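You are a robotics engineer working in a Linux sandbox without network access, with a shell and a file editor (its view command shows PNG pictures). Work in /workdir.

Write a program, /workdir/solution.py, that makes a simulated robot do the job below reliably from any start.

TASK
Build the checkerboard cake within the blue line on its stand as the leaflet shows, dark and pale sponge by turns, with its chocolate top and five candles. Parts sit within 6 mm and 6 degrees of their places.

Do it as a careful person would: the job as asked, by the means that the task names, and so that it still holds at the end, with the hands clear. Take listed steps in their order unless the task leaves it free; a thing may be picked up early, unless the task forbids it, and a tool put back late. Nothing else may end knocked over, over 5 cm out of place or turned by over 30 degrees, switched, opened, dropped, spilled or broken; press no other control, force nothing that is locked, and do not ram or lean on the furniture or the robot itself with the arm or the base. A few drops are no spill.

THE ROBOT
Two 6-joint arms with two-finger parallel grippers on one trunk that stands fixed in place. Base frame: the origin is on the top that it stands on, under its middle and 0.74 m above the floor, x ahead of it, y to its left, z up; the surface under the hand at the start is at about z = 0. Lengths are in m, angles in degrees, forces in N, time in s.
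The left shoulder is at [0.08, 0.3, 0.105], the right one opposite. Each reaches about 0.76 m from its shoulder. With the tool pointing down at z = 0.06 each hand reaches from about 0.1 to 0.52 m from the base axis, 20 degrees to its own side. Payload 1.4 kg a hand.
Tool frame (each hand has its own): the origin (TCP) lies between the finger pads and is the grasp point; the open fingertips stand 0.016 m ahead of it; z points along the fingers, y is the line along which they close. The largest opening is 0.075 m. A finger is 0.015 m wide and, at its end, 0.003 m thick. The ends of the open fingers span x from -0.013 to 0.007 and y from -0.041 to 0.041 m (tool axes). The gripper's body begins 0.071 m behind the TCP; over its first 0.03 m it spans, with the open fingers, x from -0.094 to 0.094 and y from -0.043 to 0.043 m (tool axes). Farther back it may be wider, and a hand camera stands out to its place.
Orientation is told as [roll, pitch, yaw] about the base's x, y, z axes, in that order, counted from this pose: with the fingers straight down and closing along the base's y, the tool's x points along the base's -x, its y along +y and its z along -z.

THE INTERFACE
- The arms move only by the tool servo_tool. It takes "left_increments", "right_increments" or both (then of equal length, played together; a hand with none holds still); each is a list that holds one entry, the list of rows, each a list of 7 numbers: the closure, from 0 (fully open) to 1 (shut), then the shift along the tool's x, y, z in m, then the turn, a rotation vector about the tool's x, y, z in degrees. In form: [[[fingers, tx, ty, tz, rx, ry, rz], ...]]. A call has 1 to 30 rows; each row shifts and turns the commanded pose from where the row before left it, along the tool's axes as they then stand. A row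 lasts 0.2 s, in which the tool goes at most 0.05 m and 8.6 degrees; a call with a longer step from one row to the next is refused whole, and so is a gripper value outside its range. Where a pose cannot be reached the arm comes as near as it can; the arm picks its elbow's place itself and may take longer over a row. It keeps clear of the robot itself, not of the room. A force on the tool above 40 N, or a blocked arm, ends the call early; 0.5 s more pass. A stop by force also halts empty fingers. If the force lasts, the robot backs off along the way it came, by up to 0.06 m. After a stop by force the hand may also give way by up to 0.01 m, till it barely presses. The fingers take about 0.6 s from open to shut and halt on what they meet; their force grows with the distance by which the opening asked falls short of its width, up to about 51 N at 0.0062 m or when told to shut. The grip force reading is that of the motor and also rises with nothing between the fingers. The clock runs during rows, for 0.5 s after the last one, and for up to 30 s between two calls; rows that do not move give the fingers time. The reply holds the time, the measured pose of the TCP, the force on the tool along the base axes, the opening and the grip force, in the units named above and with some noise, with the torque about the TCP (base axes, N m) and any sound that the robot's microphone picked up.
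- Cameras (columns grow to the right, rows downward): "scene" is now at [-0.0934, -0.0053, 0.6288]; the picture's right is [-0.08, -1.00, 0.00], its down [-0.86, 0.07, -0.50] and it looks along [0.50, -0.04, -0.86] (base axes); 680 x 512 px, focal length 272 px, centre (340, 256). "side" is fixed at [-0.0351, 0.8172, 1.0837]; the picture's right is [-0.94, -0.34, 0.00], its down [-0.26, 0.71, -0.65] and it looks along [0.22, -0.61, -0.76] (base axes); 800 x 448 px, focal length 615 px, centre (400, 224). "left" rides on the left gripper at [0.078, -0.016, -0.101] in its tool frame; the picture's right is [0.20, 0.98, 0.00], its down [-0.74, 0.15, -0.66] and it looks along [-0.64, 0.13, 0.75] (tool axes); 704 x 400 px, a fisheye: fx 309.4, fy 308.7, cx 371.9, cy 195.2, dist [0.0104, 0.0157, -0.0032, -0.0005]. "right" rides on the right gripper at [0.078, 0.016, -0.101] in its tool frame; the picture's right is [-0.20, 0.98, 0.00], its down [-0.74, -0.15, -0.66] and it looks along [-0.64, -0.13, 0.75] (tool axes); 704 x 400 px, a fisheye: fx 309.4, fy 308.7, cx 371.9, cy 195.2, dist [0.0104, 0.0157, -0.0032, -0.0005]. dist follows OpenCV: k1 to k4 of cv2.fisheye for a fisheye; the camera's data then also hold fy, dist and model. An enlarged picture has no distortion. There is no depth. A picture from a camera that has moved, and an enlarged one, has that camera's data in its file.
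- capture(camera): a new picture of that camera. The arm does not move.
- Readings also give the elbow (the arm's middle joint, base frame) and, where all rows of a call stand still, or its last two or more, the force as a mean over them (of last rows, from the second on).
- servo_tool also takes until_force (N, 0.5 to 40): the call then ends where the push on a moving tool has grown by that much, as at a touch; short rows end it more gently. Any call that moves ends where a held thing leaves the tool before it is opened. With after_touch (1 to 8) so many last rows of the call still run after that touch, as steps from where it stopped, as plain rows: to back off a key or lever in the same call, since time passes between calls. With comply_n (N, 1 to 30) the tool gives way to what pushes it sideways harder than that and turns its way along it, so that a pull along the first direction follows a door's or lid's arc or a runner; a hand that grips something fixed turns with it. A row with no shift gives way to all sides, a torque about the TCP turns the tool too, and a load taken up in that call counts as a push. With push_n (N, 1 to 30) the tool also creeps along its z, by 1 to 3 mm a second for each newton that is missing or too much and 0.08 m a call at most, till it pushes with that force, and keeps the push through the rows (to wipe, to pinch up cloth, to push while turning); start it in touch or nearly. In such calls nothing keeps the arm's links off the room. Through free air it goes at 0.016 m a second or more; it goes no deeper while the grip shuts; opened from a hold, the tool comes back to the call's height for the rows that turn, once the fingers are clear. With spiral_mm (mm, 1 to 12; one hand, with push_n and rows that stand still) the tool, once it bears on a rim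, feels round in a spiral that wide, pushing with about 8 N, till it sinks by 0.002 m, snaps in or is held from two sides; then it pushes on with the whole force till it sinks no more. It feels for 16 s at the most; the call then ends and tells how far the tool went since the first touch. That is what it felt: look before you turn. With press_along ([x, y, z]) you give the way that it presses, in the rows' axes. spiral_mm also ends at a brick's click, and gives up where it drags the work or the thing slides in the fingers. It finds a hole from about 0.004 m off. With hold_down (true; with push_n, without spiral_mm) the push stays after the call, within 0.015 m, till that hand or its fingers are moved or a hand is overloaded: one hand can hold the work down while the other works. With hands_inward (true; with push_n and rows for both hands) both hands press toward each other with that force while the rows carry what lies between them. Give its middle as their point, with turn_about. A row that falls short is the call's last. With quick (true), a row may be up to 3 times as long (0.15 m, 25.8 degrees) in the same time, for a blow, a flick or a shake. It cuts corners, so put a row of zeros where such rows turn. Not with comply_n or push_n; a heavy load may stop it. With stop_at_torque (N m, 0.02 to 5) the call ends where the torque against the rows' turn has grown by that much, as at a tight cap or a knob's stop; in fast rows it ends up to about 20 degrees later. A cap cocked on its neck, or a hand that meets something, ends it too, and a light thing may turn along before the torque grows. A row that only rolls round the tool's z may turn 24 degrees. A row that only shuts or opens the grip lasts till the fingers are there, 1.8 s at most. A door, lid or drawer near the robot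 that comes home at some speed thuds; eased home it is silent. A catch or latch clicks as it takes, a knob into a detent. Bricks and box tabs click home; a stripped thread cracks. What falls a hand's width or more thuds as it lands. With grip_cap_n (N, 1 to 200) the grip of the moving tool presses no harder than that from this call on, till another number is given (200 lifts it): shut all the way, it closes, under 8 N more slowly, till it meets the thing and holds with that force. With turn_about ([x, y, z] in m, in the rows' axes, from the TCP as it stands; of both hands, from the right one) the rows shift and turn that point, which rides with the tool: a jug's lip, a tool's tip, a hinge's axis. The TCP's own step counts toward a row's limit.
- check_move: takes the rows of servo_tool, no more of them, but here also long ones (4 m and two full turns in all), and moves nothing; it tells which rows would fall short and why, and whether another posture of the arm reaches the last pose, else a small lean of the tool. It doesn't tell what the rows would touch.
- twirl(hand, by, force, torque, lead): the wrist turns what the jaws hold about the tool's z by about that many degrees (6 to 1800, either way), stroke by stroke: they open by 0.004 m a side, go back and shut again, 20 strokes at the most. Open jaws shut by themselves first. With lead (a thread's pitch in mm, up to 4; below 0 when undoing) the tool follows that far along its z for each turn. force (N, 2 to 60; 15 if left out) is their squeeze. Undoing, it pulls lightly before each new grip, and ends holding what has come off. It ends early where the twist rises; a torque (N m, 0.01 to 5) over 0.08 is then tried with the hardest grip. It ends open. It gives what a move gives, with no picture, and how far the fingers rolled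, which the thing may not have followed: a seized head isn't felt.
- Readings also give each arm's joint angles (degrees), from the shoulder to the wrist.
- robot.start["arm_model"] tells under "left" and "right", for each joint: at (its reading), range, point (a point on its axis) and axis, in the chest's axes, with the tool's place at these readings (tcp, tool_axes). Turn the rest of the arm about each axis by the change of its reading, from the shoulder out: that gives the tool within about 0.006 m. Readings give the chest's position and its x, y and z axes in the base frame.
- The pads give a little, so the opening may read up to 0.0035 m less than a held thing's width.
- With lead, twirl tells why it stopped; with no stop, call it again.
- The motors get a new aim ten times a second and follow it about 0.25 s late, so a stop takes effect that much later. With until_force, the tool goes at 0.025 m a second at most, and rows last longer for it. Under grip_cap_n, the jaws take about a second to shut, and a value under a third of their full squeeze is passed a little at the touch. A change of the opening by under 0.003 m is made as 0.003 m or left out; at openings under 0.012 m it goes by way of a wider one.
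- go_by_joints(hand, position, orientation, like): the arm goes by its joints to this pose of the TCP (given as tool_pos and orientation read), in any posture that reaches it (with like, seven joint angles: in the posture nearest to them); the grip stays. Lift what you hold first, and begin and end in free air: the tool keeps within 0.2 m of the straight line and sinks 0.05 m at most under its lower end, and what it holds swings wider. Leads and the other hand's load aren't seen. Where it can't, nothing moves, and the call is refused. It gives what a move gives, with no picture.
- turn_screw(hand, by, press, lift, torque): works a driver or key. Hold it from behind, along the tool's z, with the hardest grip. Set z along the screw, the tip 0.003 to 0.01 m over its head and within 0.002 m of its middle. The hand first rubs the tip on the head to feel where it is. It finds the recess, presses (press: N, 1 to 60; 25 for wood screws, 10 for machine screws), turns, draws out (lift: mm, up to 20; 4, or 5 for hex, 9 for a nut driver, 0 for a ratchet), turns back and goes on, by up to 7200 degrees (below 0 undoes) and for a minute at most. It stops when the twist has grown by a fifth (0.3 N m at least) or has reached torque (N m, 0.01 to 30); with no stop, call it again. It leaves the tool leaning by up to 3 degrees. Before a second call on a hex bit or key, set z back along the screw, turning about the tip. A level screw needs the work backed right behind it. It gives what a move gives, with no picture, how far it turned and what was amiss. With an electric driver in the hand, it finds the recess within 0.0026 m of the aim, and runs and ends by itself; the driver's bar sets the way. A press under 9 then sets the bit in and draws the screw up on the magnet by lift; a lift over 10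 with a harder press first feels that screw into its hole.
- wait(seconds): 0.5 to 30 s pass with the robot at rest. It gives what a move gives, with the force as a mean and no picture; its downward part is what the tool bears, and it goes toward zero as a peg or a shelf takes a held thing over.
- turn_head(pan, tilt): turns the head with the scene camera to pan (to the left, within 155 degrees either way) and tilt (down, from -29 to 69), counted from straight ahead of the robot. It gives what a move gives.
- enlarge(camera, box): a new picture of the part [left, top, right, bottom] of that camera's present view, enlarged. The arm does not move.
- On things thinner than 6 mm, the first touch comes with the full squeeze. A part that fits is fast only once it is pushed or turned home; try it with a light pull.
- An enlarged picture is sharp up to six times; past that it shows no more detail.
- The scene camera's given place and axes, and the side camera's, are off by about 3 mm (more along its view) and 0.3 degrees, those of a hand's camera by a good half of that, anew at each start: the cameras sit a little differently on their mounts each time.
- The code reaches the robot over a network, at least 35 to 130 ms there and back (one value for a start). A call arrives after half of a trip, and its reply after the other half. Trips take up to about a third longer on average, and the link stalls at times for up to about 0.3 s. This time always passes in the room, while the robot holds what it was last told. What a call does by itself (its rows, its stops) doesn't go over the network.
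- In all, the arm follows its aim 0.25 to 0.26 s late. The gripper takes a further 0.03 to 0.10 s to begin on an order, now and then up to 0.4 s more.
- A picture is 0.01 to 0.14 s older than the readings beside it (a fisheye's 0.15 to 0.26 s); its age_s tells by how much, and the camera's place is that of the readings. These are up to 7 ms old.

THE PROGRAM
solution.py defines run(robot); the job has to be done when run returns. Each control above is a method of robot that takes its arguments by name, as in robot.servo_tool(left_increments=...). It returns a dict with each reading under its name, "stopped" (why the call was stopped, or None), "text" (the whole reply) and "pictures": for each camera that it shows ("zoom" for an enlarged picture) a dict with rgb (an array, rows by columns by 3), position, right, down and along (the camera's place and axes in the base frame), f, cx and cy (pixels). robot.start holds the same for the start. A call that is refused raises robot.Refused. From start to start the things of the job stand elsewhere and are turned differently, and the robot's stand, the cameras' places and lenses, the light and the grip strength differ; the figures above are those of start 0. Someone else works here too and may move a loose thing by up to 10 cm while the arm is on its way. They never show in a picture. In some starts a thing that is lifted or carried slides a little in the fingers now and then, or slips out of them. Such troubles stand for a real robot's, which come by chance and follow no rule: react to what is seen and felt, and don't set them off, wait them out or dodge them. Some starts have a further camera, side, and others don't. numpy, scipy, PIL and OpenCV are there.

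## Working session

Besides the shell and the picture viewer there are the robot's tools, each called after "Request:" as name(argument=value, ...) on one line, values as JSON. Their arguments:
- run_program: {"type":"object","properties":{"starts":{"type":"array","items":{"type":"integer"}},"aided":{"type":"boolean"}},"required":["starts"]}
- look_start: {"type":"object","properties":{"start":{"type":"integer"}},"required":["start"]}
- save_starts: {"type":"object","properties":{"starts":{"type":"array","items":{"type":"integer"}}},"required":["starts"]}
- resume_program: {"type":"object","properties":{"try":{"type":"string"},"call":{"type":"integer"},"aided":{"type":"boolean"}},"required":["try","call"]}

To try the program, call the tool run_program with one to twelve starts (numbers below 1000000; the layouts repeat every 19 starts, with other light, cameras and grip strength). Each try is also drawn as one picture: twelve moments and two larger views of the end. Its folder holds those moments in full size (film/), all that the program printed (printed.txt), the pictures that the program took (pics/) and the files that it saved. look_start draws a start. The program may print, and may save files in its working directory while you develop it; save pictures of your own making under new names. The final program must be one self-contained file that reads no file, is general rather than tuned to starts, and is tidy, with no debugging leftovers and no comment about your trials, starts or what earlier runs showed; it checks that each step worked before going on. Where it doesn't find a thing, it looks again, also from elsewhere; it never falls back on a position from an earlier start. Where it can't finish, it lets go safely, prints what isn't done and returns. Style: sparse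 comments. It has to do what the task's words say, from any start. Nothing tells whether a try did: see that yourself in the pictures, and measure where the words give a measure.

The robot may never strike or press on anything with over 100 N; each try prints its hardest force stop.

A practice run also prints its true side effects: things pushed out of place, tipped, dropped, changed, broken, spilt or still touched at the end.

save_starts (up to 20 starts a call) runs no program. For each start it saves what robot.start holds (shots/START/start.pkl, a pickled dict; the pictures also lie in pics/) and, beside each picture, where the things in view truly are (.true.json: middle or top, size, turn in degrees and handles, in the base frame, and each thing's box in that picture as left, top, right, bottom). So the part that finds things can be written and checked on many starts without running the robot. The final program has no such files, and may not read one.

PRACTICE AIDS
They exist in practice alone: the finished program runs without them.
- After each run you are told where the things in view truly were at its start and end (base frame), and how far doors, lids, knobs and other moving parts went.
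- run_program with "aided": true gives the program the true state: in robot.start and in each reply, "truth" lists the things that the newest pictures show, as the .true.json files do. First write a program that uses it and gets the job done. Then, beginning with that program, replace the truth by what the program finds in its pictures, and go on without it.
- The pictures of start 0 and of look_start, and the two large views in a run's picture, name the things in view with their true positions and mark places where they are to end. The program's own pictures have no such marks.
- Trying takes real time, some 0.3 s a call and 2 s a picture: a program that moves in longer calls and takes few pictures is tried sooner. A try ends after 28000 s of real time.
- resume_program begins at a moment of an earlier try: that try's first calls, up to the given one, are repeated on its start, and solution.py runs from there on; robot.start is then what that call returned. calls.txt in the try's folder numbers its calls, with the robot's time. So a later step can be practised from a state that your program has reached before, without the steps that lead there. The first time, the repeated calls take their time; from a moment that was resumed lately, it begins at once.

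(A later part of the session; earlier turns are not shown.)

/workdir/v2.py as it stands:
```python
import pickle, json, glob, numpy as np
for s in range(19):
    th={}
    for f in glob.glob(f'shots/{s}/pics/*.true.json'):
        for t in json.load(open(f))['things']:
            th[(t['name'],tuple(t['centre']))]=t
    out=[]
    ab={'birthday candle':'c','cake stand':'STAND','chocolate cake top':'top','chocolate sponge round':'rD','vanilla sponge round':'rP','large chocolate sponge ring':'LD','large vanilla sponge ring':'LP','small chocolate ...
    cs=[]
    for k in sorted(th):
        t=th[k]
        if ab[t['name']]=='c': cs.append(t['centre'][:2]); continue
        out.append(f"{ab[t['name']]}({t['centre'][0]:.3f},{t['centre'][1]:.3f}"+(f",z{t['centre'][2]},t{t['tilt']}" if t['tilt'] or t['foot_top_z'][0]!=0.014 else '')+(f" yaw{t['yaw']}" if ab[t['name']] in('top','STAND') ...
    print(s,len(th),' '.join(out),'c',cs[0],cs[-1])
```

```bash
cd /workdir; cat dev/hooks.py dev/x_layer.py dev/lib.py dev/m.py dev/replay.py dev/brief.sh dev/sub.py
```

```text
import pickle, time
np.set_printoptions(precision=1, suppress=True, linewidth=200)
class Log:
    me = None
    def __init__(s, robot):
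        s._r = robot; s.Refused = robot.Refused; s.start = robot.start; s.n = 0; s.pic = 0; s.truth = robot.start.get('truth'); Log.me = s
        s._f = open('log.pkl', 'wb'); s._t = open('notes.txt', 'w'); s._put('start', {}, robot.start); s.t0 = time.time()
    def _put(s, name, kw, r):
        q = {k: v for k, v in r.items() if k not in ('pictures', 'text')}
        q['pictures'] = {c: {k: v for k, v in p.items() if k != 'rgb'} for c, p in r.get('pictures', {}).items()}
        s.pic += len(q['pictures']); s.last = {**getattr(s, '__dict__').get('last', {}), **r}
        if r.get('truth'): s.truth = r['truth']
        if r.get('stopped') or 'sound' in r.get('text', '').lower() or 'hear' in r.get('text', '').lower():
            q['text'] = r.get('text'); note('TEXT', r.get('stopped'), [l for l in r['text'].splitlines() if 'sound' in l.lower() or 'hear' in l.lower()])
        pickle.dump((s.n, name, kw, q), s._f); s._f.flush()
    def __getattr__(s, name):
        def call(**kw):
            s.n += 1
            r = getattr(s._r, name)(**kw)
            s._put(name, kw, r)
            return r
        return call
def note(*a):
    s = Log.me
    if s: print(f'c{s.n} p{s.pic}' + (f' [{time.time() - s.t0:.0f}s cpu {time.process_time():.0f}]' if a[0] in ('PLAN', 'END') else ''), *[round(float(x), 2) if isinstance(x, (float, np.floating)) else x for x in a], file=s._t, flush=True)
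def keep(tag, **kw):
    s = Log.me
    if s: pickle.dump((s.n, 'note:' + tag, dict(kw, pic=s.pic), {}), s._f); s._f.flush()
NAMES={'birthday candle':('candle',None),'cake stand':('stand',None),'chocolate cake top':('top','dark'),'chocolate sponge round':('round','dark'),'vanilla sponge round':('round','pale'),'large chocolate sponge ring':('large','dark'),'large vanilla sponge ring':('large','pale'),'small chocolate sponge ring':('small','dark'),'small vanilla sponge ring':('small','pale')}
def true_of(t):
    s = Log.me
    if not s or not s.truth: return None
    T = s.truth['things'] if isinstance(s.truth, dict) else s.truth
    T = [x for x in T if NAMES.get(x['name']) == (t.kind, t.tone)]
    mid = t.pose.at([0, 0, {'stand': -.02, 'top': .012, 'candle': .035}.get(t.kind, .013)])
    return (min(T, key=lambda x: norm(x['centre'] - mid)), mid) if T else None
def miss(t):
    r = true_of(t)
    return '' if r is None else f"| true {np.array(r[0]['centre']) * 1e3} t{r[0].get('tilt')} miss {(r[1] - r[0]['centre']) * 1e3}"
import zlib
def pack(t): return (t.kind, t.tone, t.pose.p, t.pose.R)
def keep_fit(fit, views, things, others, shift, tilt, reaches, jaws, squash):
    if Log.me and len(reaches) < 7:
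        keep('fit', views=[(v.number, v.gain, v.pose.p, v.pose.R, zlib.compress(v.free.tobytes(), 1)) for v in views], things=[pack(t) for t in things], others=[pack(t) for t in others], shift=shift, tilt=tilt, reaches=reaches, jaws=jaws and (jaws.p, jaws.R), squash=squash)
def freeze(b):
    def conv(o):
        if isinstance(o, (Pose, Thing, Arm)): return {'__c': type(o).__name__, **{k: conv(v) for k, v in vars(o).items() if k != 'robot'}}
        if isinstance(o, (list, tuple)): return type(o)(conv(v) for v in o)
        if isinstance(o, dict): return {k: conv(v) for k, v in o.items() if k != 'rgb'}
        return o
    keep('state', state={k: conv(v) for k, v in vars(b).items() if k != 'robot'})
def thaw(state, robot):
    def conv(o):
        if isinstance(o, dict) and '__c' in o:
            x = object.__new__(globals()[o['__c']]); vars(x).update({k: conv(v) for k, v in o.items() if k != '__c'})
            if o['__c'] == 'Arm': x.robot = robot
            return x
        if isinstance(o, (list, tuple)): return type(o)(conv(v) for v in o)
        if isinstance(o, dict): return {k: conv(v) for k, v in o.items()}
        return o
    b = object.__new__(Baker); vars(b).update(conv(state)); b.robot = robot
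    return b
def guarded(f):
    def run(robot):
        import traceback
        try: f(robot)
        except Exception as e:
            note('CRASH', traceback.format_exc()); print('CRASH', repr(e)[:150], traceback.extract_tb(e.__traceback__)[-1].lineno)
    return run
@guarded
def run(robot):
    robot = Log(robot)
    b = Baker(robot)
    b.find_stand(); b.survey()
    test = b.stand.pose.p[1] < -.15
    offs = {2: [0, 2, 0], 3: [2, 0, 0], 5: [-3, 0, 0], 6: [0, -3, 0], 8: [0, 4, 0], 9: [-4, 0, 0]}
    bad = 0
    while len(b.cake) < 16 and bad < 5:
        b.offset = np.array(offs.pop(len(b.cake), [0, 0, 0])) * 1e-3 * test
        freeze(b)
        try: b.add()
        except Trouble as e:
            note('TROUBLE', e); print(e); bad += 1
            b.recover()
    for a in b.arms: b.park(a)
import glob, json, pickle, sys
exec("\n".join(open(f).read() for f in sorted(glob.glob("/workdir/src/[a-y]_*.py"))+["/workdir/dev/hooks.py"]))
np.set_printoptions(precision=2,suppress=True,linewidth=200)
from mont import mont
def loadpic(f):
    if isinstance(f, tuple): f = glob.glob(f'/workdir/runs/{f[0]:03d}*/pics/{f[1]:03d}_*.png')[0]
    d = json.load(open(f[:-4] + '.json')); d['rgb'] = cv2.imread(f)[..., ::-1].copy(); return d
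def draw(view, things, others=(), im=None, k=1):
    if im is None:
        im = view.rgb[..., ::-1].copy(); im[view.free == 0] = im[view.free == 0] // 2 + np.uint8([40, 0, 0])
        im = cv2.resize(im, None, fx=k, fy=k, interpolation=cv2.INTER_CUBIC)
    d = match(view, things, others, 0.001)
    uv = view.project(d[:, :3]); e = ((uv - d[:, 3:5]) * d[:, 5:7]).sum(1)
    for u, c, r in zip(uv, d[:, 7], e):
        cv2.circle(im, tuple(np.int32(np.round(((u + .5) * k - .5) * 16))), 14, (0, 255, 0) if c > .5 and abs(r) < 1 else (0, 0, 255), -1, cv2.LINE_AA, 4)
    return im
NAMES={'birthday candle':('candle',None),'cake stand':('stand',None),'chocolate cake top':('top','dark'),'chocolate sponge round':('round','dark'),'vanilla sponge round':('round','pale'),'large chocolate sponge ring':('large','dark'),'large vanilla sponge ring':('large','pale'),'small chocolate sponge ring':('small','dark'),'small vanilla sponge ring':('small','pale')}
def truth(s):
    th={}
    for f in glob.glob(f'/workdir/shots/{s}/pics/*.true.json'):
        for t in json.load(open(f))['things']: th[(t['name'],tuple(t['centre']))]=t
    return list(th.values())
class Fake:
    Refused=Exception
    def __init__(s,n): s.start=pickle.load(open(f'/workdir/shots/{n%19}/start.pkl','rb'))
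def load(d):
    out = []
    with open(rundir(d) + '/log.pkl', 'rb') as f:
        while True:
            try: out.append(pickle.load(f))
            except EOFError: return out
def rundir(d): return sorted(glob.glob(f'/workdir/runs/{d}') or glob.glob(f'/workdir/runs/{d}*'))[0]
def pics(d): return sorted(f for f in glob.glob(rundir(d)+'/pics/*.png'))
from lib import *
# m.py RUN cols width k... : k counts the pictures as the notes do
def pic(run,k):
    return [f for f in pics(run) if not f.split('/')[-1].startswith('000')][k-1-len(load(run)[0][3]['pictures'])]
if __name__=='__main__':
    mont([pic(sys.argv[1],int(k)) for k in sys.argv[4:]],int(sys.argv[2]),'/workdir/pics/a.png',int(sys.argv[3]) or None)
from m import *
def unpack(t): return Thing(t[0],t[1],Pose(t[2],t[3]))
def fits_of(run):
    L=load(run); n0=len(L[0][3]['pictures']); files=[f for f in pics(run) if not f.split('/')[-1].startswith('000')]
    for e in L:
        if e[1]=='note:fit':
            k=e[2]
            def views(k=k):
                out=[]
                for n,g,p,R,free in k['views']:
                    v=View(loadpic(files[n-1-n0]),g,Pose(p,R)); v.free=np.frombuffer(zlib.decompress(free),np.uint8).reshape(v.free.shape).copy(); out.append(v)
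                return out
            yield k['views'][0][0],views,dict(things=[unpack(t) for t in k['things']],others=[unpack(t) for t in k['others']],shift=k['shift'],tilt=k['tilt'],reaches=k['reaches'],jaws=k['jaws'] and Pose(*k['jaws']),squash=k['squash'])
if __name__=='__main__':
    run,cols,zoom=sys.argv[1],int(sys.argv[2]),float(sys.argv[3]); want=list(map(int,sys.argv[4:])); ims={}
    for n,views,kw in fits_of(run):
        if n in want:
            V=views(); f=Fit(V,**kw); print(n,f.things[0],len(f.things),'q%.2f n%d'%(f.quality,f.count),(f.pose.p-kw['things'][0].pose.p)*1e3)
            sh=[t.put(squashed(kw['jaws'],getattr(f,'squash',1))*t.pose) for t in f.things] if kw['jaws'] else f.things
            for v,i in zip(V,range(9)): ims[n,i]=draw(v,sh,kw['others'],ims.get((n,i)),zoom)
    mont(list(ims.values()),cols,'../pics/a.png')
#!/bin/bash
# brief.sh RUN : one line per part
for d in /workdir/runs/$1*; do echo "== $d"; sed -E 's/ +/ /g; s/\[ /[/g; s/ \]/]/g' $d/notes.txt | awk '/ error /{n++; next} / down /{ if(n) printf " E%d", n; n=0; $1=$2=$3=""; printf "%s", substr($0,3); next} / seat /{ $1=$2=""; sub(/\] \[[^]]*\] \| /,"] "); sub(/miss.*/,""); printf "%s", $0; next} /slid\?/{printf " slid?"; next} /PLAN/{ if(n) printf " E%d",n; n=0; sub(/PLAN /,""); sub(/ lean.*/,""); printf "\n%s", $0} /TROUBLE|CRASH/{ if(n) printf " E%d",n; n=0; printf "\n  %s", substr($0,1,110)} END{print ""}' | cut -c1-${2:-260}; done
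def sub(p,*pairs):
    p='/workdir/src/'+p if '/' not in p else p
    s=open(p).read()
    for a,b in zip(pairs[::2],pairs[1::2]):
        assert s.count(a)==1,(p,s.count(a),a); s=s.replace(a,b)
    open(p,'w').write(s)
def between(p,a,b,new):
    p='/workdir/src/'+p
    s=open(p).read(); i=s.index(a); j=s.index(b,i+1) if b else len(s)
    open(p,'w').write(s[:i]+new+s[j:])
```

```bash
cd /workdir; ls runs; bash dev/brief.sh 017 400; python3 v2.py | head -40
```

```text
002_start0
003_start0
004_start0
005_start0
006_start0
006_start3
007_start1
007_start12
007_start14
007_start17
007_start18
007_start6
007_start8
007_start9
008_start6
009_start6
010_start5
011_start0
012_start0
012_start17
013_start0
013_start17
013_start4
013_start5
014_start0
014_start5
015_start0
015_start10
015_start22
015_start5
016_start0
016_start10
016_start5
017_start10
017_start15
== /workdir/runs/017_start10

c10 p8 dark large ring left 1.63 slid? slid? E2 [1.1 -0.1 0.6] 1.95  seat 0.97 148.0 [-0.9 -0.3 0.5] [-0.1 0.5] true [416. -70. 67.] t0 
c44 p22 pale small ring left 0.8 slid? E2 [-0.4 1.2 -1.4] 1.0 slid? [-0.2 1.4 1.] 0.73  seat 0.79 100.64 [0.1 0.4 -0.7] [-0.5 0.5] true [416. -69. 67.] t0 
c68 p31 dark round right 1.01 E2 [-0.6 -0.2 -2.7] 1.24  seat 0.43 26.49 [-0. 0. -0.9] [-0.9 1.9] true [413. -70. 67.] t0 
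c101 p45 pale large ring left 0.71 slid? E3 [0. -0.1 0.8] 0.8
  c130 p54 TROUBLE the cake is not where it was
c154 p61 pale large ring right 1.18
  c156 p62 TROUBLE the pale large ring is not where it was
  c180 p69 TROUBLE no pale large ring is within reach
  c204 p76 TROUBLE no pale large ring is within reach
  c228 p83 TROUBLE no pale large ring is within reach
== /workdir/runs/017_start15

c14 p9 dark large ring right 1.0 slid? E3 [-1.3 -0.2 1.8] 0.41  seat 0.98 164.0 [-1.5 0.1 0.3] [-0.1 0.2] true [416. -270. 67.] t0 
c50 p24 pale small ring right 0.02 E2 [-0.5 -0.9 1.] 0.75 slid? [0.3 -0.9 2.8] 0.2  seat 0.7 94.16 [0.1 0.7 0.8] [-0.2 0.7] true [417. -269. 67.] t0 
c76 p33 dark round right 0.02 slid? E3 [-3. -0.4 1.3] 8.37 slid? slid? E2 [-1.4 0.4 1.6] 5.35  seat 0.47 32.0 [-0.2 0.2 14.2] [-4.2 0.8] true [417. -269. 82.] t29 
c105 p45 pale large ring right 0.02 E2 [0.7 -0.4 2.7] 0.2  seat 0.8 81.48 [1.7 -1.1 -1.] [-0.2 0.1] true [419. -271. 93.] t0 
c126 p53 dark small ring right 0.02 slid? E3 [0.9 -0.2 -0.3] 0.41 slid? [1.2 0.3 4.3] 0.78  seat 0.43 42.9 [-0.1 0. 1.1] [1.4 -3.8] true [416. -271. 93.] t0 
c155 p63 pale round right 0.01 slid? E3 [-3.6 -0.2 2.1] 12.51 slid? E1
  c177 p72 TROUBLE the right hand cannot reach its goal
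c192 p76 pale round right 0.01 E3 [-0.5 -0.1 -0.7] 0.71  seat 1.0 57.0 [-0. -0.1 0.6] [-1.7 -0.3] true [418. -270. 93.] t0 
c214 p85 dark large ring right 1.06 E4 [0.5 -0. 1.3] 0.75
  c241 p95 TROUBLE the cake is not where it was
c265 p102 dark large ring right 0.35
  c267 p103 TROUBLE the dark large ring is not where it was
c291 p110 dark large ring right 0.17
  c293 p111 TROUBLE the dark large ring is not where it was
  c317 p118 TROUBLE no dark large ring is within reach
0 16 STAND(0.417,-0.070 yaw-90.0) top(0.442,-0.400 yaw-90.0) rD(0.312,-0.230) rD(0.479,-0.214) LD(0.452,0.125) LD(0.454,0.290) LP(0.290,0.290) SD(0.220,-0.331) SP(0.241,-0.476) SP(0.292,0.130) rP(0.397,-0.253) c [0.244, -0.17] [0.244, 0.01]
1 16 STAND(0.417,-0.070 yaw-90.0) top(0.442,-0.400 yaw-90.0) rD(0.312,-0.230) rD(0.464,-0.284) LD(0.452,0.125) LD(0.454,0.290) LP(0.290,0.290) SD(0.169,-0.298,z0.02,t9) SP(0.224,-0.469) SP(0.292,0.130) rP(0.386,-0.212) c [0.244, -0.17] [0.244, 0.01]
2 16 STAND(0.416,-0.230 yaw-90.0) top(0.440,-0.560 yaw-90.0) rD(0.310,-0.389) rD(0.480,-0.390) LD(0.451,-0.035) LD(0.454,0.130) LP(0.290,0.131) SD(0.221,-0.487) SP(0.214,-0.625) SP(0.291,-0.029) rP(0.395,-0.389) c [0.243, -0.329] [0.243, -0.149]
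3 16 STAND(0.416,-0.058 yaw-90.0) top(0.441,-0.388 yaw-90.0) rD(0.311,-0.218) rD(0.484,-0.262) LD(0.451,0.137) LD(0.453,0.302) LP(0.289,0.302) SD(0.276,-0.323) SP(0.223,-0.454) SP(0.291,0.142) rP(0.373,-0.254) c [0.243, -0.158] [0.243, 0.022]
4 16 STAND(0.417,-0.070 yaw-90.0) top(0.442,-0.400 yaw-90.0) rD(0.312,-0.230) rD(0.489,-0.249) LD(0.452,0.125) LD(0.454,0.290) LP(0.290,0.290) SD(0.203,-0.331,z0.025,t16) SP(0.237,-0.458) SP(0.292,0.130) rP(0.409,-0.287) c [0.244, -0.17] [0.244, 0.01]
5 16 STAND(0.417,-0.270 yaw-90.0) top(0.442,-0.600 yaw-90.0) rD(0.312,-0.430) rD(0.482,-0.430) LD(0.452,-0.075) LD(0.454,0.090) LP(0.290,0.090) SD(0.164,-0.530,z0.013,t0) SP(0.254,-0.676) SP(0.292,-0.070) rP(0.397,-0.430) c [0.244, -0.37] [0.244, -0.19]
6 16 STAND(0.417,-0.270 yaw-90.0) top(0.442,-0.600 yaw-90.0) rD(0.312,-0.430) rD(0.486,-0.462) LD(0.452,-0.075) LD(0.454,0.090) LP(0.290,0.090) SD(0.145,-0.498,z0.013,t0) SP(0.231,-0.669) SP(0.292,-0.070) rP(0.406,-0.485) c [0.244, -0.37] [0.244, -0.19]
7 16 STAND(0.417,-0.120 yaw-90.0) top(0.442,-0.450 yaw-90.0) rD(0.312,-0.280) rD(0.477,-0.306) LD(0.452,0.075) LD(0.454,0.240) LP(0.290,0.240) SD(0.190,-0.362,z0.022,t12) SP(0.190,-0.498,z0.023,t13) SP(0.292,0.080) rP(0.390,-0.287) c [0.244, -0.22] [0.244, -0.04]
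8 16 STAND(0.415,-0.191 yaw-90.0) top(0.439,-0.521 yaw-90.0) rD(0.310,-0.351) rD(0.467,-0.329) LD(0.450,0.004) LD(0.452,0.169) LP(0.288,0.169) SD(0.166,-0.431,z0.02,t9) SP(0.190,-0.579,z0.023,t13) SP(0.290,0.009) rP(0.389,-0.380) c [0.242, -0.291] [0.242, -0.111]
9 16 STAND(0.417,-0.120 yaw-90.0) top(0.442,-0.450 yaw-90.0) rD(0.312,-0.280) rD(0.485,-0.301) LD(0.452,0.075) LD(0.454,0.240) LP(0.290,0.240) SD(0.277,-0.385) SP(0.240,-0.515) SP(0.292,0.080) rP(0.386,-0.297) c [0.244, -0.22] [0.244, -0.04]
10 16 STAND(0.417,-0.070 yaw-90.0) top(0.442,-0.400 yaw-90.0) rD(0.312,-0.230) rD(0.479,-0.252) LD(0.452,0.125) LD(0.454,0.290) LP(0.290,0.290) SD(0.201,-0.332,z0.025,t15) SP(0.277,-0.455) SP(0.292,0.130) rP(0.382,-0.230) c [0.244, -0.17] [0.244, 0.01]
11 16 STAND(0.417,-0.070 yaw-90.0) top(0.442,-0.400 yaw-90.0) rD(0.312,-0.230) rD(0.483,-0.259) LD(0.452,0.125) LD(0.454,0.290) LP(0.290,0.290) SD(0.217,-0.297) SP(0.176,-0.435,z0.021,t10) SP(0.292,0.130) rP(0.381,-0.214) c [0.244, -0.17] [0.244, 0.01]
12 16 STAND(0.417,-0.070 yaw-90.0) top(0.442,-0.400 yaw-90.0) rD(0.312,-0.230) rD(0.487,-0.277) LD(0.452,0.125) LD(0.454,0.290) LP(0.290,0.290) SD(0.206,-0.309,z0.026,t17) SP(0.191,-0.464,z0.023,t13) SP(0.292,0.130) rP(0.414,-0.208) c [0.244, -0.17] [0.244, 0.01]
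13 16 STAND(0.412,-0.056 yaw-90.0) top(0.439,-0.386 yaw-90.0) rD(0.308,-0.217) rD(0.467,-0.214) LD(0.446,0.139) LD(0.447,0.304) LP(0.283,0.303) SD(0.183,-0.316,z0.022,t12) SP(0.275,-0.442) SP(0.286,0.143) rP(0.393,-0.216) c [0.239, -0.067] [0.24, -0.112]
14 16 STAND(0.417,-0.220 yaw-90.0) top(0.442,-0.550 yaw-90.0) rD(0.312,-0.380) rD(0.480,-0.404) LD(0.452,-0.025) LD(0.454,0.140) LP(0.290,0.140) SD(0.186,-0.610,z0.022,t12) SP(0.148,-0.456,z0.013,t0) SP(0.292,-0.020) rP(0.395,-0.420) c [0.244, -0.32] [0.244, -0.14]
15 16 STAND(0.417,-0.270 yaw-90.0) top(0.442,-0.600 yaw-90.0) rD(0.312,-0.430) rD(0.481,-0.452) LD(0.452,-0.075) LD(0.454,0.090) LP(0.290,0.090) SD(0.150,-0.486,z0.013,t0) SP(0.247,-0.650) SP(0.292,-0.070) rP(0.397,-0.430) c [0.244, -0.37] [0.244, -0.19]
16 16 STAND(0.417,-0.270 yaw-90.0) top(0.442,-0.600 yaw-90.0) rD(0.312,-0.430) rD(0.472,-0.446) LD(0.452,-0.075) LD(0.454,0.090) LP(0.290,0.090) SD(0.151,-0.487,z0.013,t0) SP(0.244,-0.671) SP(0.292,-0.070) rP(0.378,-0.415) c [0.244, -0.37] [0.244, -0.19]
17 16 STAND(0.417,-0.270 yaw-90.0) top(0.442,-0.600 yaw-90.0) rD(0.312,-0.430) rD(0.482,-0.430) LD(0.452,-0.075) LD(0.454,0.090) LP(0.290,0.090) SD(0.173,-0.635,z0.021,t10) SP(0.146,-0.483,z0.013,t0) SP(0.292,-0.070) rP(0.394,-0.413) c [0.244, -0.37] [0.244, -0.19]
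18 16 STAND(0.412,-0.051 yaw-89.0) top(0.440,-0.381 yaw-89.0) rD(0.309,-0.212) rD(0.497,-0.228) LD(0.445,0.144) LD(0.445,0.309) LP(0.281,0.307) SD(0.275,-0.318) SP(0.276,-0.438) SP(0.285,0.147) rP(0.407,-0.225) c [0.238, 0.027] [0.24, -0.108]
```

View /workdir/start0/pics/000_scene.png

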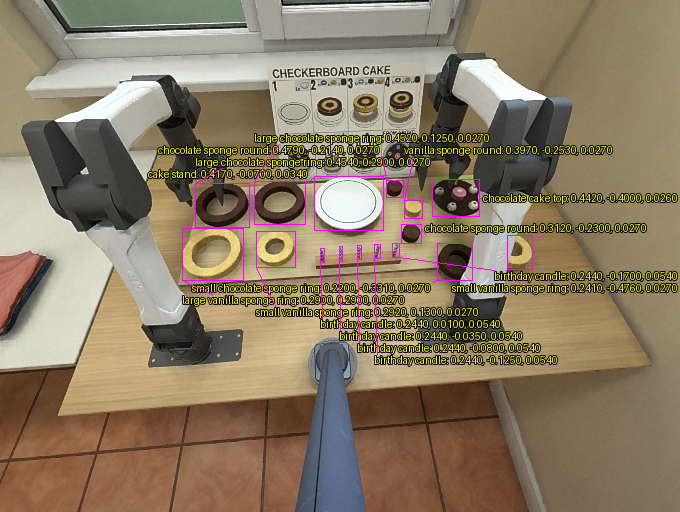

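```bash
cd /workdir; sed -n 1,400p runs/017_start10/notes.txt | grep -v '    off' | cut -c1-200 | sed -E 's/ +/ /g' | sed -n 38,135p
```

```text
c32 p18 skew [0. 0.8 0. ] slid [-4.4 1.4 1.8]
c34 p19 held 0.89 113.8 [-0.9 0.5 0.8] [1.2 0. ] [0.3 0.3 0.3] 19.7 0.83 | true [416. -66. 84.] t2 miss [ 1.7 -4.9 2.3]
c34 p19 cake 0.72 40.17 [-0.3 -2.2 1.9] [0.1 0.4] [0.2 0.2 0.6] | true [417. -70. 34.] t0 miss [ 1. -6. 1.9]
c34 p19 error [-0.6 4.8 8.4] 1.17
c39 p20 held 0.98 122.92 [ 1. -0.7 -0.6] [-0.7 -0.5] [0.3 0.3 0.3] 19.7 0.83 | true [417. -71. 76.] t2 miss [ 0.8 -4.8 2.7]
c39 p20 cake 1.0 48.0 [0.4 0.5 0.3] [0.1 0.4] [0.2 0.1 0.4] | true [417. -70. 34.] t0 miss [ 1.4 -5.4 2.2]
c39 p20 error [-0.4 -0.4 0.5] 1.22
c41 p21 slid? 0.86 113.57 [(np.float64(0.86), 106), (np.float64(0.67), 68), (np.float64(0.4), 13), (np.float64(0.37), 7), (0.0, 0), (np.float64(0.31), 5)]
c41 p21 held 0.86 113.57 [-2.4 0.7 0. ] [0.5 2.3] [0.4 0.3 0.3] 19.4 0.84 | true [416. -70. 67.] t0 miss [ 3.4 -5.3 2.1]
c41 p21 cake 0.98 55.0 [-0.2 -0.4 0.2] [-0.1 0.4] [0.1 0.1 0.4] | true [417. -70. 34.] t0 miss [ 1.2 -5.9 2.5]
c41 p21 down [ 1.1 -0.1 0.6] 1.95
c44 p22 cake 0.83 18.35 [-0.5 0.2 -1.2] [0. 0.] [2.6 0.2 3.7] | true [417. -70. 34.] t0 miss [ 0.7 -5.5 1.3]
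c44 p22 seat 0.97 148.0 [-0.9 -0.3 0.5] [-0.1 0.5] [0.2 0.1 0.1] | true [416. -70. 67.] t0 miss [ 0.8 -5.7 1.8]
c44 p22 last 0.72 110.0 [0.1 0. 0. ] rel [-0.8 -0.3 0. ] -36.24 [0.1 0.1 0. ] | true [416. -70. 67.] t0 miss [ 0.9 -5.8 1.3]
c44 p22 PLAN pale small ring left 0.8 lean 24.0 None
c46 p23 locate pale small ring 0.81 131.48 [ 1.8 -4.2 2.7] [0. 0.] [0.2 0.1 0.2] | true [292. 130. 27.] t0 miss [ 2. -5.3 2.7]
c49 p24 locate pale small ring 0.76 117.6 [-0.4 -0.4 0.2] [0.2 0.3] [0.2 0.1 0.2] | true [292. 130. 27.] t0 miss [ 1.7 -5.7 2.9]
c51 p25 locate pale small ring 0.86 77.5 [-0.1 0.3 0. ] [0.2 0.1] [0.2 0.1 0.1] | true [292. 130. 27.] t0 miss [ 1.6 -5.4 2.9]
c53 p25 gripped 31.7 0.0
c55 p26 held 0.99 108.76 [ 0.1 -1.3 0.2] [ 0.8 -0.2] [0.2 0.1 0.1] 31.9 1.0 | true [291. 131. 53.] t1 miss [ 1.1 -5.8 2.6]
c55 p26 skew [0. 0.3 0. ] slid [ 0.8 -0.8 0.2]
c57 p27 held 0.93 102.03 [-0. -0.1 0. ] [ 1.1 -0.9] [0.2 0.1 0.1] 31.9 1.0 | true [417. -68. 108.] t2 miss [-0.4 -5.8 3.6]
c57 p27 cake 0.87 100.0 [-0.7 -1.5 1.9] [-0.1 0.6] [0.1 0.1 0.2] | true [417. -70. 34.] t0 miss [ 0. -7.2 3.2]
c57 p27 last 0.93 84.0 [-0. 0. -0.] rel [-0.9 -0.3 0. ] -36.24 [0.1 0.1 0. ] | true [416. -70. 67.] t0 miss [ 0.1 -7.1 3.2]
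c57 p27 error [0.2 3.2 7.4] 1.92
c61 p28 held 0.84 92.6 [0.1 0. 0. ] [0.1 0.3] [0.2 0.1 0.1] 31.9 1.0 | true [416. -70. 100.] t0 miss [ 0.5 -5.9 3. ]
c61 p28 cake 0.87 101.43 [ 0.5 0.5 -0.1] [-0.1 0.6] [0.1 0.1 0.2] | true [417. -70. 34.] t0 miss [ 0.5 -6.6 3.1]
c61 p28 last 0.91 80.67 [-0. 0. -0.] rel [-0.9 -0.3 0. ] -36.24 [0.1 0.1 0. ] | true [416. -70. 67.] t0 miss [ 0.5 -6.6 3.1]
c61 p28 error [-0.1 0.4 -1.1] 0.4
c63 p29 slid? 0.74 55.0 [(np.float64(0.74), 55), (np.float64(0.73), 55), (np.float64(0.74), 55), (np.float64(0.56), 41), (np.float64(0.19), 17)]
c63 p29 held 0.74 55.0 [-0. -0. 0.1] [0.6 0. ] [0.3 0.2 0.1] 31.9 1.0 | true [416. -70. 79.] t1 miss [ 0.3 -5.5 3.8]
c63 p29 cake 0.87 123.99 [ 0.1 -0.1 0.1] [-0.2 0.6] [0.1 0.1 0.1] | true [417. -70. 34.] t0 miss [ 0.7 -6.7 3.2]
c63 p29 last 0.92 89.96 [-0.1 0. -0. ] rel [-1. -0.3 0. ] -36.24 [0.1 0.1 0. ] | true [416. -70. 67.] t0 miss [ 0.6 -6.6 3.2]
c63 p29 down [-0.4 1.2 -1.4] 1.0
c65 p30 slid? 0.73 49.0 [(np.float64(0.73), 49), (np.float64(0.7), 46), (np.float64(0.72), 48), (np.float64(0.29), 14), (np.float64(0.12), 9)]
c65 p30 held 0.73 49.0 [-0.1 0. 0.1] [0.4 0.1] [0.3 0.2 0.2] 31.9 1.0 | true [416. -69. 68.] t1 miss [ 0.6 -6.2 3.3]
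c65 p30 cake 0.83 137.0 [0.2 0.1 0.1] [-0.1 0.6] [0.1 0.1 0.1] | true [417. -70. 34.] t0 miss [ 0.8 -6.6 3.3]
c65 p30 last 0.83 96.0 [-0.1 0. -0. ] rel [-1.1 -0.3 0. ] -36.24 [0.1 0.1 0. ] | true [416. -70. 67.] t0 miss [ 0.7 -6.5 3.3]
c65 p30 down [-0.2 1.4 1. ] 0.73
c68 p31 cake 0.85 107.79 [-0. -0.5 -0.4] [0.3 0.6] [0.1 0.1 0.1] | true [417. -70. 34.] t0 miss [ 0.6 -7. 2.9]
c68 p31 seat 0.79 100.64 [ 0.1 0.4 -0.7] [-0.5 0.5] [0.2 0.1 0.2] | true [416. -69. 67.] t0 miss [ 0.7 -7.5 2.2]
c68 p31 last 0.92 116.57 [-0.5 0.9 -0. ] rel [-1.5 1. 0. ] -11.6 [0.1 0.1 0. ] | true [416. -69. 67.] t0 miss [ 0.3 -6.7 2.9]
c68 p31 PLAN dark round right 1.01 lean 12.0 None
c71 p32 learn dark top 0.96 204.74 [12.7 3.3 2.4] [-3.1 -0.7]
c73 p33 learn dark round 1.0 106.0 [-0.7 -0.5 -0.9] [-1.6 0.8]
c73 p33 learn dark top 0.94 212.34 [0.4 0.1 0.4] [-1. 0.7]
c75 p34 learn dark round 1.0 106.0 [ 1.6 9.2 -5.6] [-0.9 -0.6]
c77 p35 learn dark large ring 0.95 96.0 [-4.8 6.7 5.1] [-0.7 -1.1]
c79 p36 learn stand 0.9 65.45 [-2.6 6.6 -3.3] [ 0.6 -0.9]
c79 p36 learn dark large ring 0.99 163.0 [-1.1 4.7 3.3] [-0.3 -0.7]
c81 p37 learn dark large ring 0.98 164.63 [-1.9 1.6 2.5] [ 0.1 -0.5]
c81 p37 learn pale large ring 0.97 70.0 [-0.2 -1.8 5.7] [ 0.4 -0.3]
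c81 p37 calibrated right [ 0.2 0.7 -0.7 4.4 -2.3 -1.2 13.7 -0.6 2.4 0.1 0.4 -0.2 -0. -0. -0. ]
c83 p38 locate dark round 0.93 99.0 [-0.3 -1.3 2.6] [-0. 0.3] [0.3 0.1 0.3] | true [ 312. -230. 27.] t0 miss [-0.9 -3.7 2.6]
c85 p39 locate dark round 0.99 105.0 [-0.1 0.6 -0.2] [0.1 0.4] [0.3 0.1 0.3] | true [ 312. -230. 27.] t0 miss [-1. -3.1 2.4]
c87 p40 locate dark round 0.99 105.0 [0. 0.9 0.1] [0.2 0.5] [0.3 0.1 0.2] | true [ 312. -230. 27.] t0 miss [-0.9 -2.2 2.5]
c89 p40 gripped 38.6 4.6
c91 p41 held 0.98 74.7 [-0.8 0.5 0.6] [0.5 2.1] [1. 0.2 0.8] 38.6 0.84 | true [ 312. -229. 54.] t0 miss [-0.8 -1.4 2.8]
c91 p41 skew [0. 1.5 0. ] slid [-1.8 2.5 0.1]
c93 p42 held 0.99 75.0 [-0. -0.3 0.1] [-0.2 1.4] [1. 0.2 0.8] 38.6 0.84 | true [416. -76. 121.] t1 miss [-0.1 -1.6 0.7]
c93 p42 cake 0.79 85.36 [-1.2 4.6 -2. ] [1. 0.4] [0.2 0.1 0.2] | true [417. -70. 34.] t0 miss [-0.8 -2.3 1. ]
c93 p42 last 0.66 71.12 [-0.7 -0.4 0. ] rel [-2.2 0.6 0. ] -11.6 [0.1 0.1 0. ] | true [416. -69. 67.] t0 miss [-1.5 -2.5 1. ]
c93 p42 error [ 0.7 -6.7 19.7] 1.58
c95 p43 held 1.0 43.0 [-0.1 0.2 -0.1] [ 0.9 -0. ] [1.2 0.3 1.6] 38.6 0.84 | true [415. -70. 101.] t3 miss [-0.2 -1.4 1.4]
c95 p43 cake 0.76 100.0 [0. 0.1 0.4] [0.9 0.3] [0.1 0.1 0.2] | true [417. -70. 34.] t0 miss [-0.8 -2.2 1.4]
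c95 p43 last 0.7 61.82 [ 0.3 0.1 -0. ] rel [-2. 0.7 0. ] -11.6 [0.1 0.1 0. ] | true [416. -69. 67.] t0 miss [-1.2 -2.4 1.4]
c95 p43 error [-0.6 -0.1 0. ] 0.27
c97 p44 held 0.83 33.87 [ 0.5 -0.5 0.3] [1.5 0.5] [1.5 0.3 1.1] 38.6 0.86 | true [414. -70. 81.] t4 miss [ 0.1 -2.2 0.8]
c97 p44 cake 0.85 116.0 [ 0.4 -0.2 0. ] [0.3 0.6] [0.1 0.1 0.1] | true [417. -70. 34.] t0 miss [-0.2 -2.5 1.4]
c97 p44 last 0.82 73.49 [-0.6 -0.6 0. ] rel [-2.6 0.1 0. ] -11.6 [0.1 0.1 0. ] | true [415. -70. 67.] t0 miss [-0.6 -2.1 1.4]
c97 p44 down [-0.6 -0.2 -2.7] 1.24
c101 p45 cake 0.57 72.97 [-0.5 -0.2 -0.2] [0.1 0.1] [0.2 0.1 0.3] | true [417. -70. 34.] t0 miss [-0.6 -2.5 1.2]
c101 p45 seat 0.43 26.49 [-0. 0. -0.9] [-0.9 1.9] [0.2 0.2 0.5] | true [413. -70. 67.] t0 miss [ 0.6 -2. 0.2]
c101 p45 PLAN pale large ring left 0.71 lean 20.0 None
c104 p46 locate pale large ring 0.92 144.74 [-0.9 0.7 1.3] [ 0.2 -0.3] [0.2 0.1 0.2] | true [290. 290. 27.] t0 miss [ 0.8 -0.8 1.3]
c106 p47 locate pale large ring 0.96 144.44 [ 0. 1. -0.] [ 0.3 -0.3] [0.2 0.1 0.1] | true [290. 290. 27.] t0 miss [0.8 0.3 1.3]
c109 p48 locate pale large ring 0.96 136.45 [-0.1 -0.6 0.1] [ 0.4 -0.4] [0.1 0.1 0.1] | true [290. 290. 27.] t0 miss [ 0.7 -0.4 1.4]
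c111 p48 gripped 19.7 5.1
c113 p49 slid? 0.99 133.0 [(np.float64(0.99), 133), (np.float64(0.37), 48), (np.float64(0.14), 18), (np.float64(0.11), 11), (np.float64(0.07), 4), (np.float64(0.11), 4)]
c113 p49 held 0.99 133.0 [-3.8 -0.9 2.3] [-0.2 -0.8] [0.3 0.3 0.3] 18.7 0.81 | true [292. 294. 51.] t1 miss [ 0.9 -2.8 1.8]
c113 p49 skew [0. 0.7 0. ] slid [-2.9 0.6 3.9]
c116 p50 held 0.88 102.96 [-1.3 0.9 1. ] [1.5 0.1] [0.4 0.3 0.4] 18.7 0.81 | true [415. -63. 111.] t3 miss [ 1.4 -5.2 2.3]
c116 p50 cake 0.89 50.0 [ 1.4 -2.7 1.2] [-0.1 0.2] [0.2 0.2 0.3] | true [417. -70. 34.] t0 miss [ 0.8 -5.2 2.3]
c116 p50 error [-1.7 6.8 9. ] 1.54
c120 p51 held 0.97 103.0 [ 0.9 -0.9 -0.5] [-1.5 -1.1] [0.4 0.3 0.4] 18.7 0.81 | true [416. -68. 103.] t3 miss [ 0.2 -7.4 2.4]
c120 p51 cake 0.87 53.04 [-0.7 -0.1 -0.1] [0. 0.3] [0.2 0.1 0.3] | true [417. -70. 34.] t0 miss [ 0.1 -5.3 2.3]
c120 p51 error [-0.6 -0.1 1.1] 2.07
c125 p52 held 0.97 103.0 [0.2 0.1 0.1] [0.1 0.1] [0.4 0.3 0.4] 18.7 0.81 | true [417. -68. 101.] t1 miss [ 0.3 -6.2 3.2]
c125 p52 cake 0.88 47.64 [0.6 0.7 0.3] [-0. 0.3] [0.2 0.1 0.5] | true [417. -70. 34.] t0 miss [ 0.8 -4.7 2.5]
c125 p52 error [-0.5 0.2 -0.4] 0.26
c127 p53 held 1.0 86.0 [-0.5 -0.1 0.2] [-0.5 0.9] [0.7 0.4 0.9] 18.7 0.82 | true [417. -68. 93.] t0 miss [ 0.2 -6.9 2.3]
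c127 p53 cake 0.86 53.04 [-0.4 -0.5 -0.1] [-0.1 0.2] [0.2 0.1 0.4] | true [417. -70. 34.] t0 miss [ 0.4 -5.2 2.5]
c127 p53 down [ 0. -0.1 0.8] 0.8
c130 p54 cake 0.54 14.03 [-0.6 -0.4 -0.5] [-0. 0.] [2.6 0.3 4.2] | true [417. -70. 34.] t0 miss [-0.3 -5.5 2. ]
c130 p54 TROUBLE the cake is not where it was
c136 p55 survey 0 4 89.66
c138 p56 survey 1 4 89.66
c140 p57 survey 2 1 89.66
```

```bash
cd /workdir/dev; python3 m.py 017_start10 2 704 29 41 43 44 45 54
```

```text
(no output)
```

View /workdir/pics/a.png

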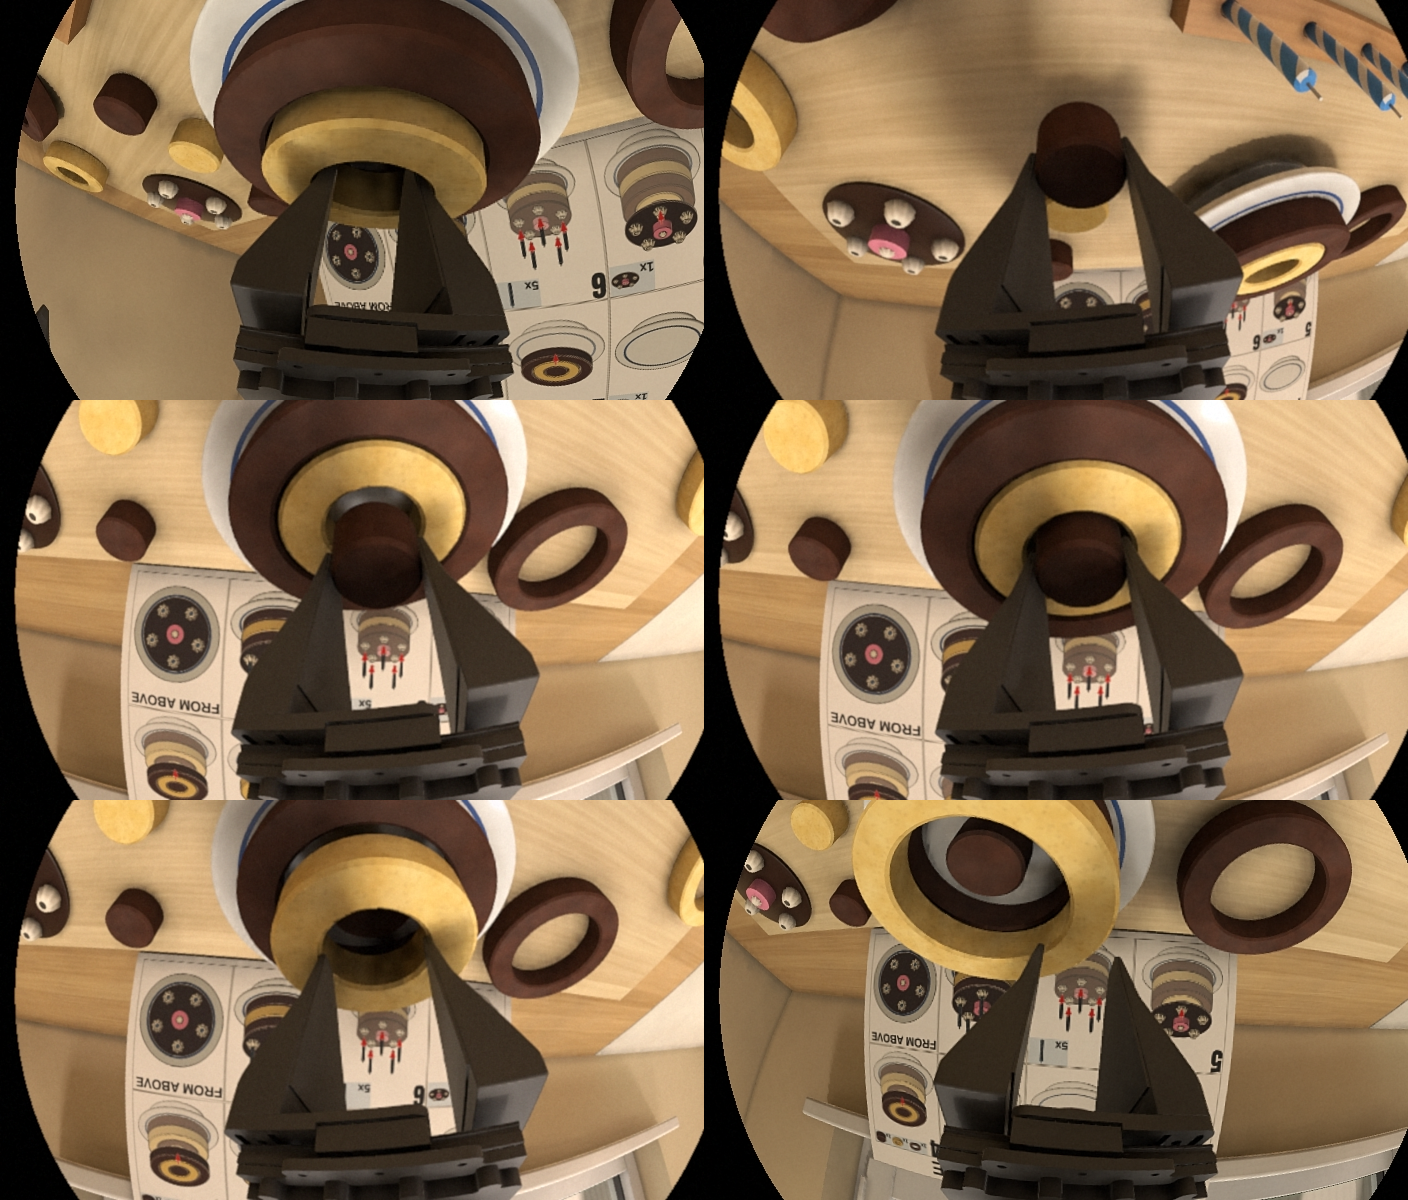

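```bash
cd /workdir; for r in 017_start10 017_start15 016_start5; do echo $r; grep -B6 ' down ' runs/$r/notes.txt | grep -E '    off| down ' | sed -E 's/ +/ /g' | cut -c1-150; done
```

```text
017_start10
c40 p20 off [-0.2 0.4 0.5] [ 0. 0.2 -0.5 0.5 -0.1 -0.1] [ 0.1 0.3 0.3 0.2 0.3 -0.1]
c41 p21 down [ 1.1 -0.1 0.6] 1.95
c62 p28 off [-0.2 1.3 -2.1] [ 0.1 0.3 -0.1 0.4 0. 0. ] [0. 0.4 0.2 0.1 0.1 0.1]
c63 p29 down [-0.4 1.2 -1.4] 1.0
c64 p29 off [-0.4 1.5 -1.1] [ 0.1 0.1 -0. 0.4 0. 0. ] [0. 0.4 0.2 0.1 0.1 0.1]
c65 p30 down [-0.2 1.4 1. ] 0.73
c96 p43 off [ 0. -0. -2.] [ 0. 0.3 -0. 0. -0.1 0. ] [ 0. -0.1 0.1 -0. -0. 0.1]
c97 p44 down [-0.6 -0.2 -2.7] 1.24
c126 p52 off [-0.2 0.1 0.9] [ 0. -0.3 0.3 -0.2 -0.1 -0.1] [ 0.2 0.6 -0. 0.5 0.3 -0.2]
c127 p53 down [ 0. -0.1 0.8] 0.8
017_start15
c46 p22 off [-0.5 -0.3 0.6] [-0. -0.1 -0. 0.2 -0.1 -0. ] [-0. 0.3 0.4 -0.2 0.3 0. ]
c47 p23 down [-1.3 -0.2 1.8] 0.41
c70 p30 off [ 0.2 -1.1 -0.1] [-0.1 -0.2 0.3 -0.3 -0.1 0.1] [-0.2 0.4 0.2 -0.2 0.1 0.1]
c71 p31 down [-0.5 -0.9 1. ] 0.75
c72 p31 off [ 1.1 -0.6 2.6] [-0. -0.1 -0.5 0.4 -0.2 0.1] [-0.2 0.4 0.2 -0.2 0.1 0.1]
c73 p32 down [ 0.3 -0.9 2.8] 0.2
c95 p40 off [-1.5 -0.9 1.3] [-0.1 -0.3 0.1 0.3 -0.1 0.2] [-0.1 0.2 -0. -0. 0. 0.2]
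c96 p41 down [-3. -0.4 1.3] 8.37
c101 p43 off [-2.3 -0. 3.3] [-0.1 -0.2 -0.6 1.2 0.2 0. ] [-0.2 0.2 0. -0. 0.1 0.2]
c102 p44 down [-1.4 0.4 1.6] 5.35
c122 p51 off [0.5 0.2 2.3] [ 0.1 0.1 -0.7 0.6 -0.1 0. ] [-0.1 0.5 0. 0.1 -0.2 0.2]
c123 p52 down [ 0.7 -0.4 2.7] 0.2
c149 p60 off [1. 0.6 0.1] [ 0.1 0.2 -0.3 0. -0.1 0. ] [-0.1 0.5 -0.3 0.1 0.1 0.1]
c150 p61 down [ 0.9 -0.2 -0.3] 0.41
c151 p61 off [1.3 0.4 3.9] [ 0. -0.3 -0.5 0.2 0.1 -0. ] [-0.1 0.5 -0.3 0.1 0.1 0.1]
c152 p62 down [1.2 0.3 4.3] 0.78
c174 p70 off [-4. -0.5 0.8] [-0. 0. -0.2 1.1 -0. 0.1] [-0. 0.5 -0.3 0. -0. 0.1]
c175 p71 down [-3.6 -0.2 2.1] 12.51
c210 p83 off [-1.1 -0.6 -1. ] [-0. 0.2 -0.1 0.3 -0.1 0. ] [-0.1 0.5 -0.4 -0.1 -0. 0.1]
c211 p84 down [-0.5 -0.1 -0.7] 0.71
c237 p93 off [ 0.1 -1. 1.8] [-0.2 -0.2 -0.1 0.1 0. -0. ] [-0.1 0.8 -0. 0.2 -0.2 0.2]
c238 p94 down [ 0.5 -0. 1.3] 0.75
016_start5
```

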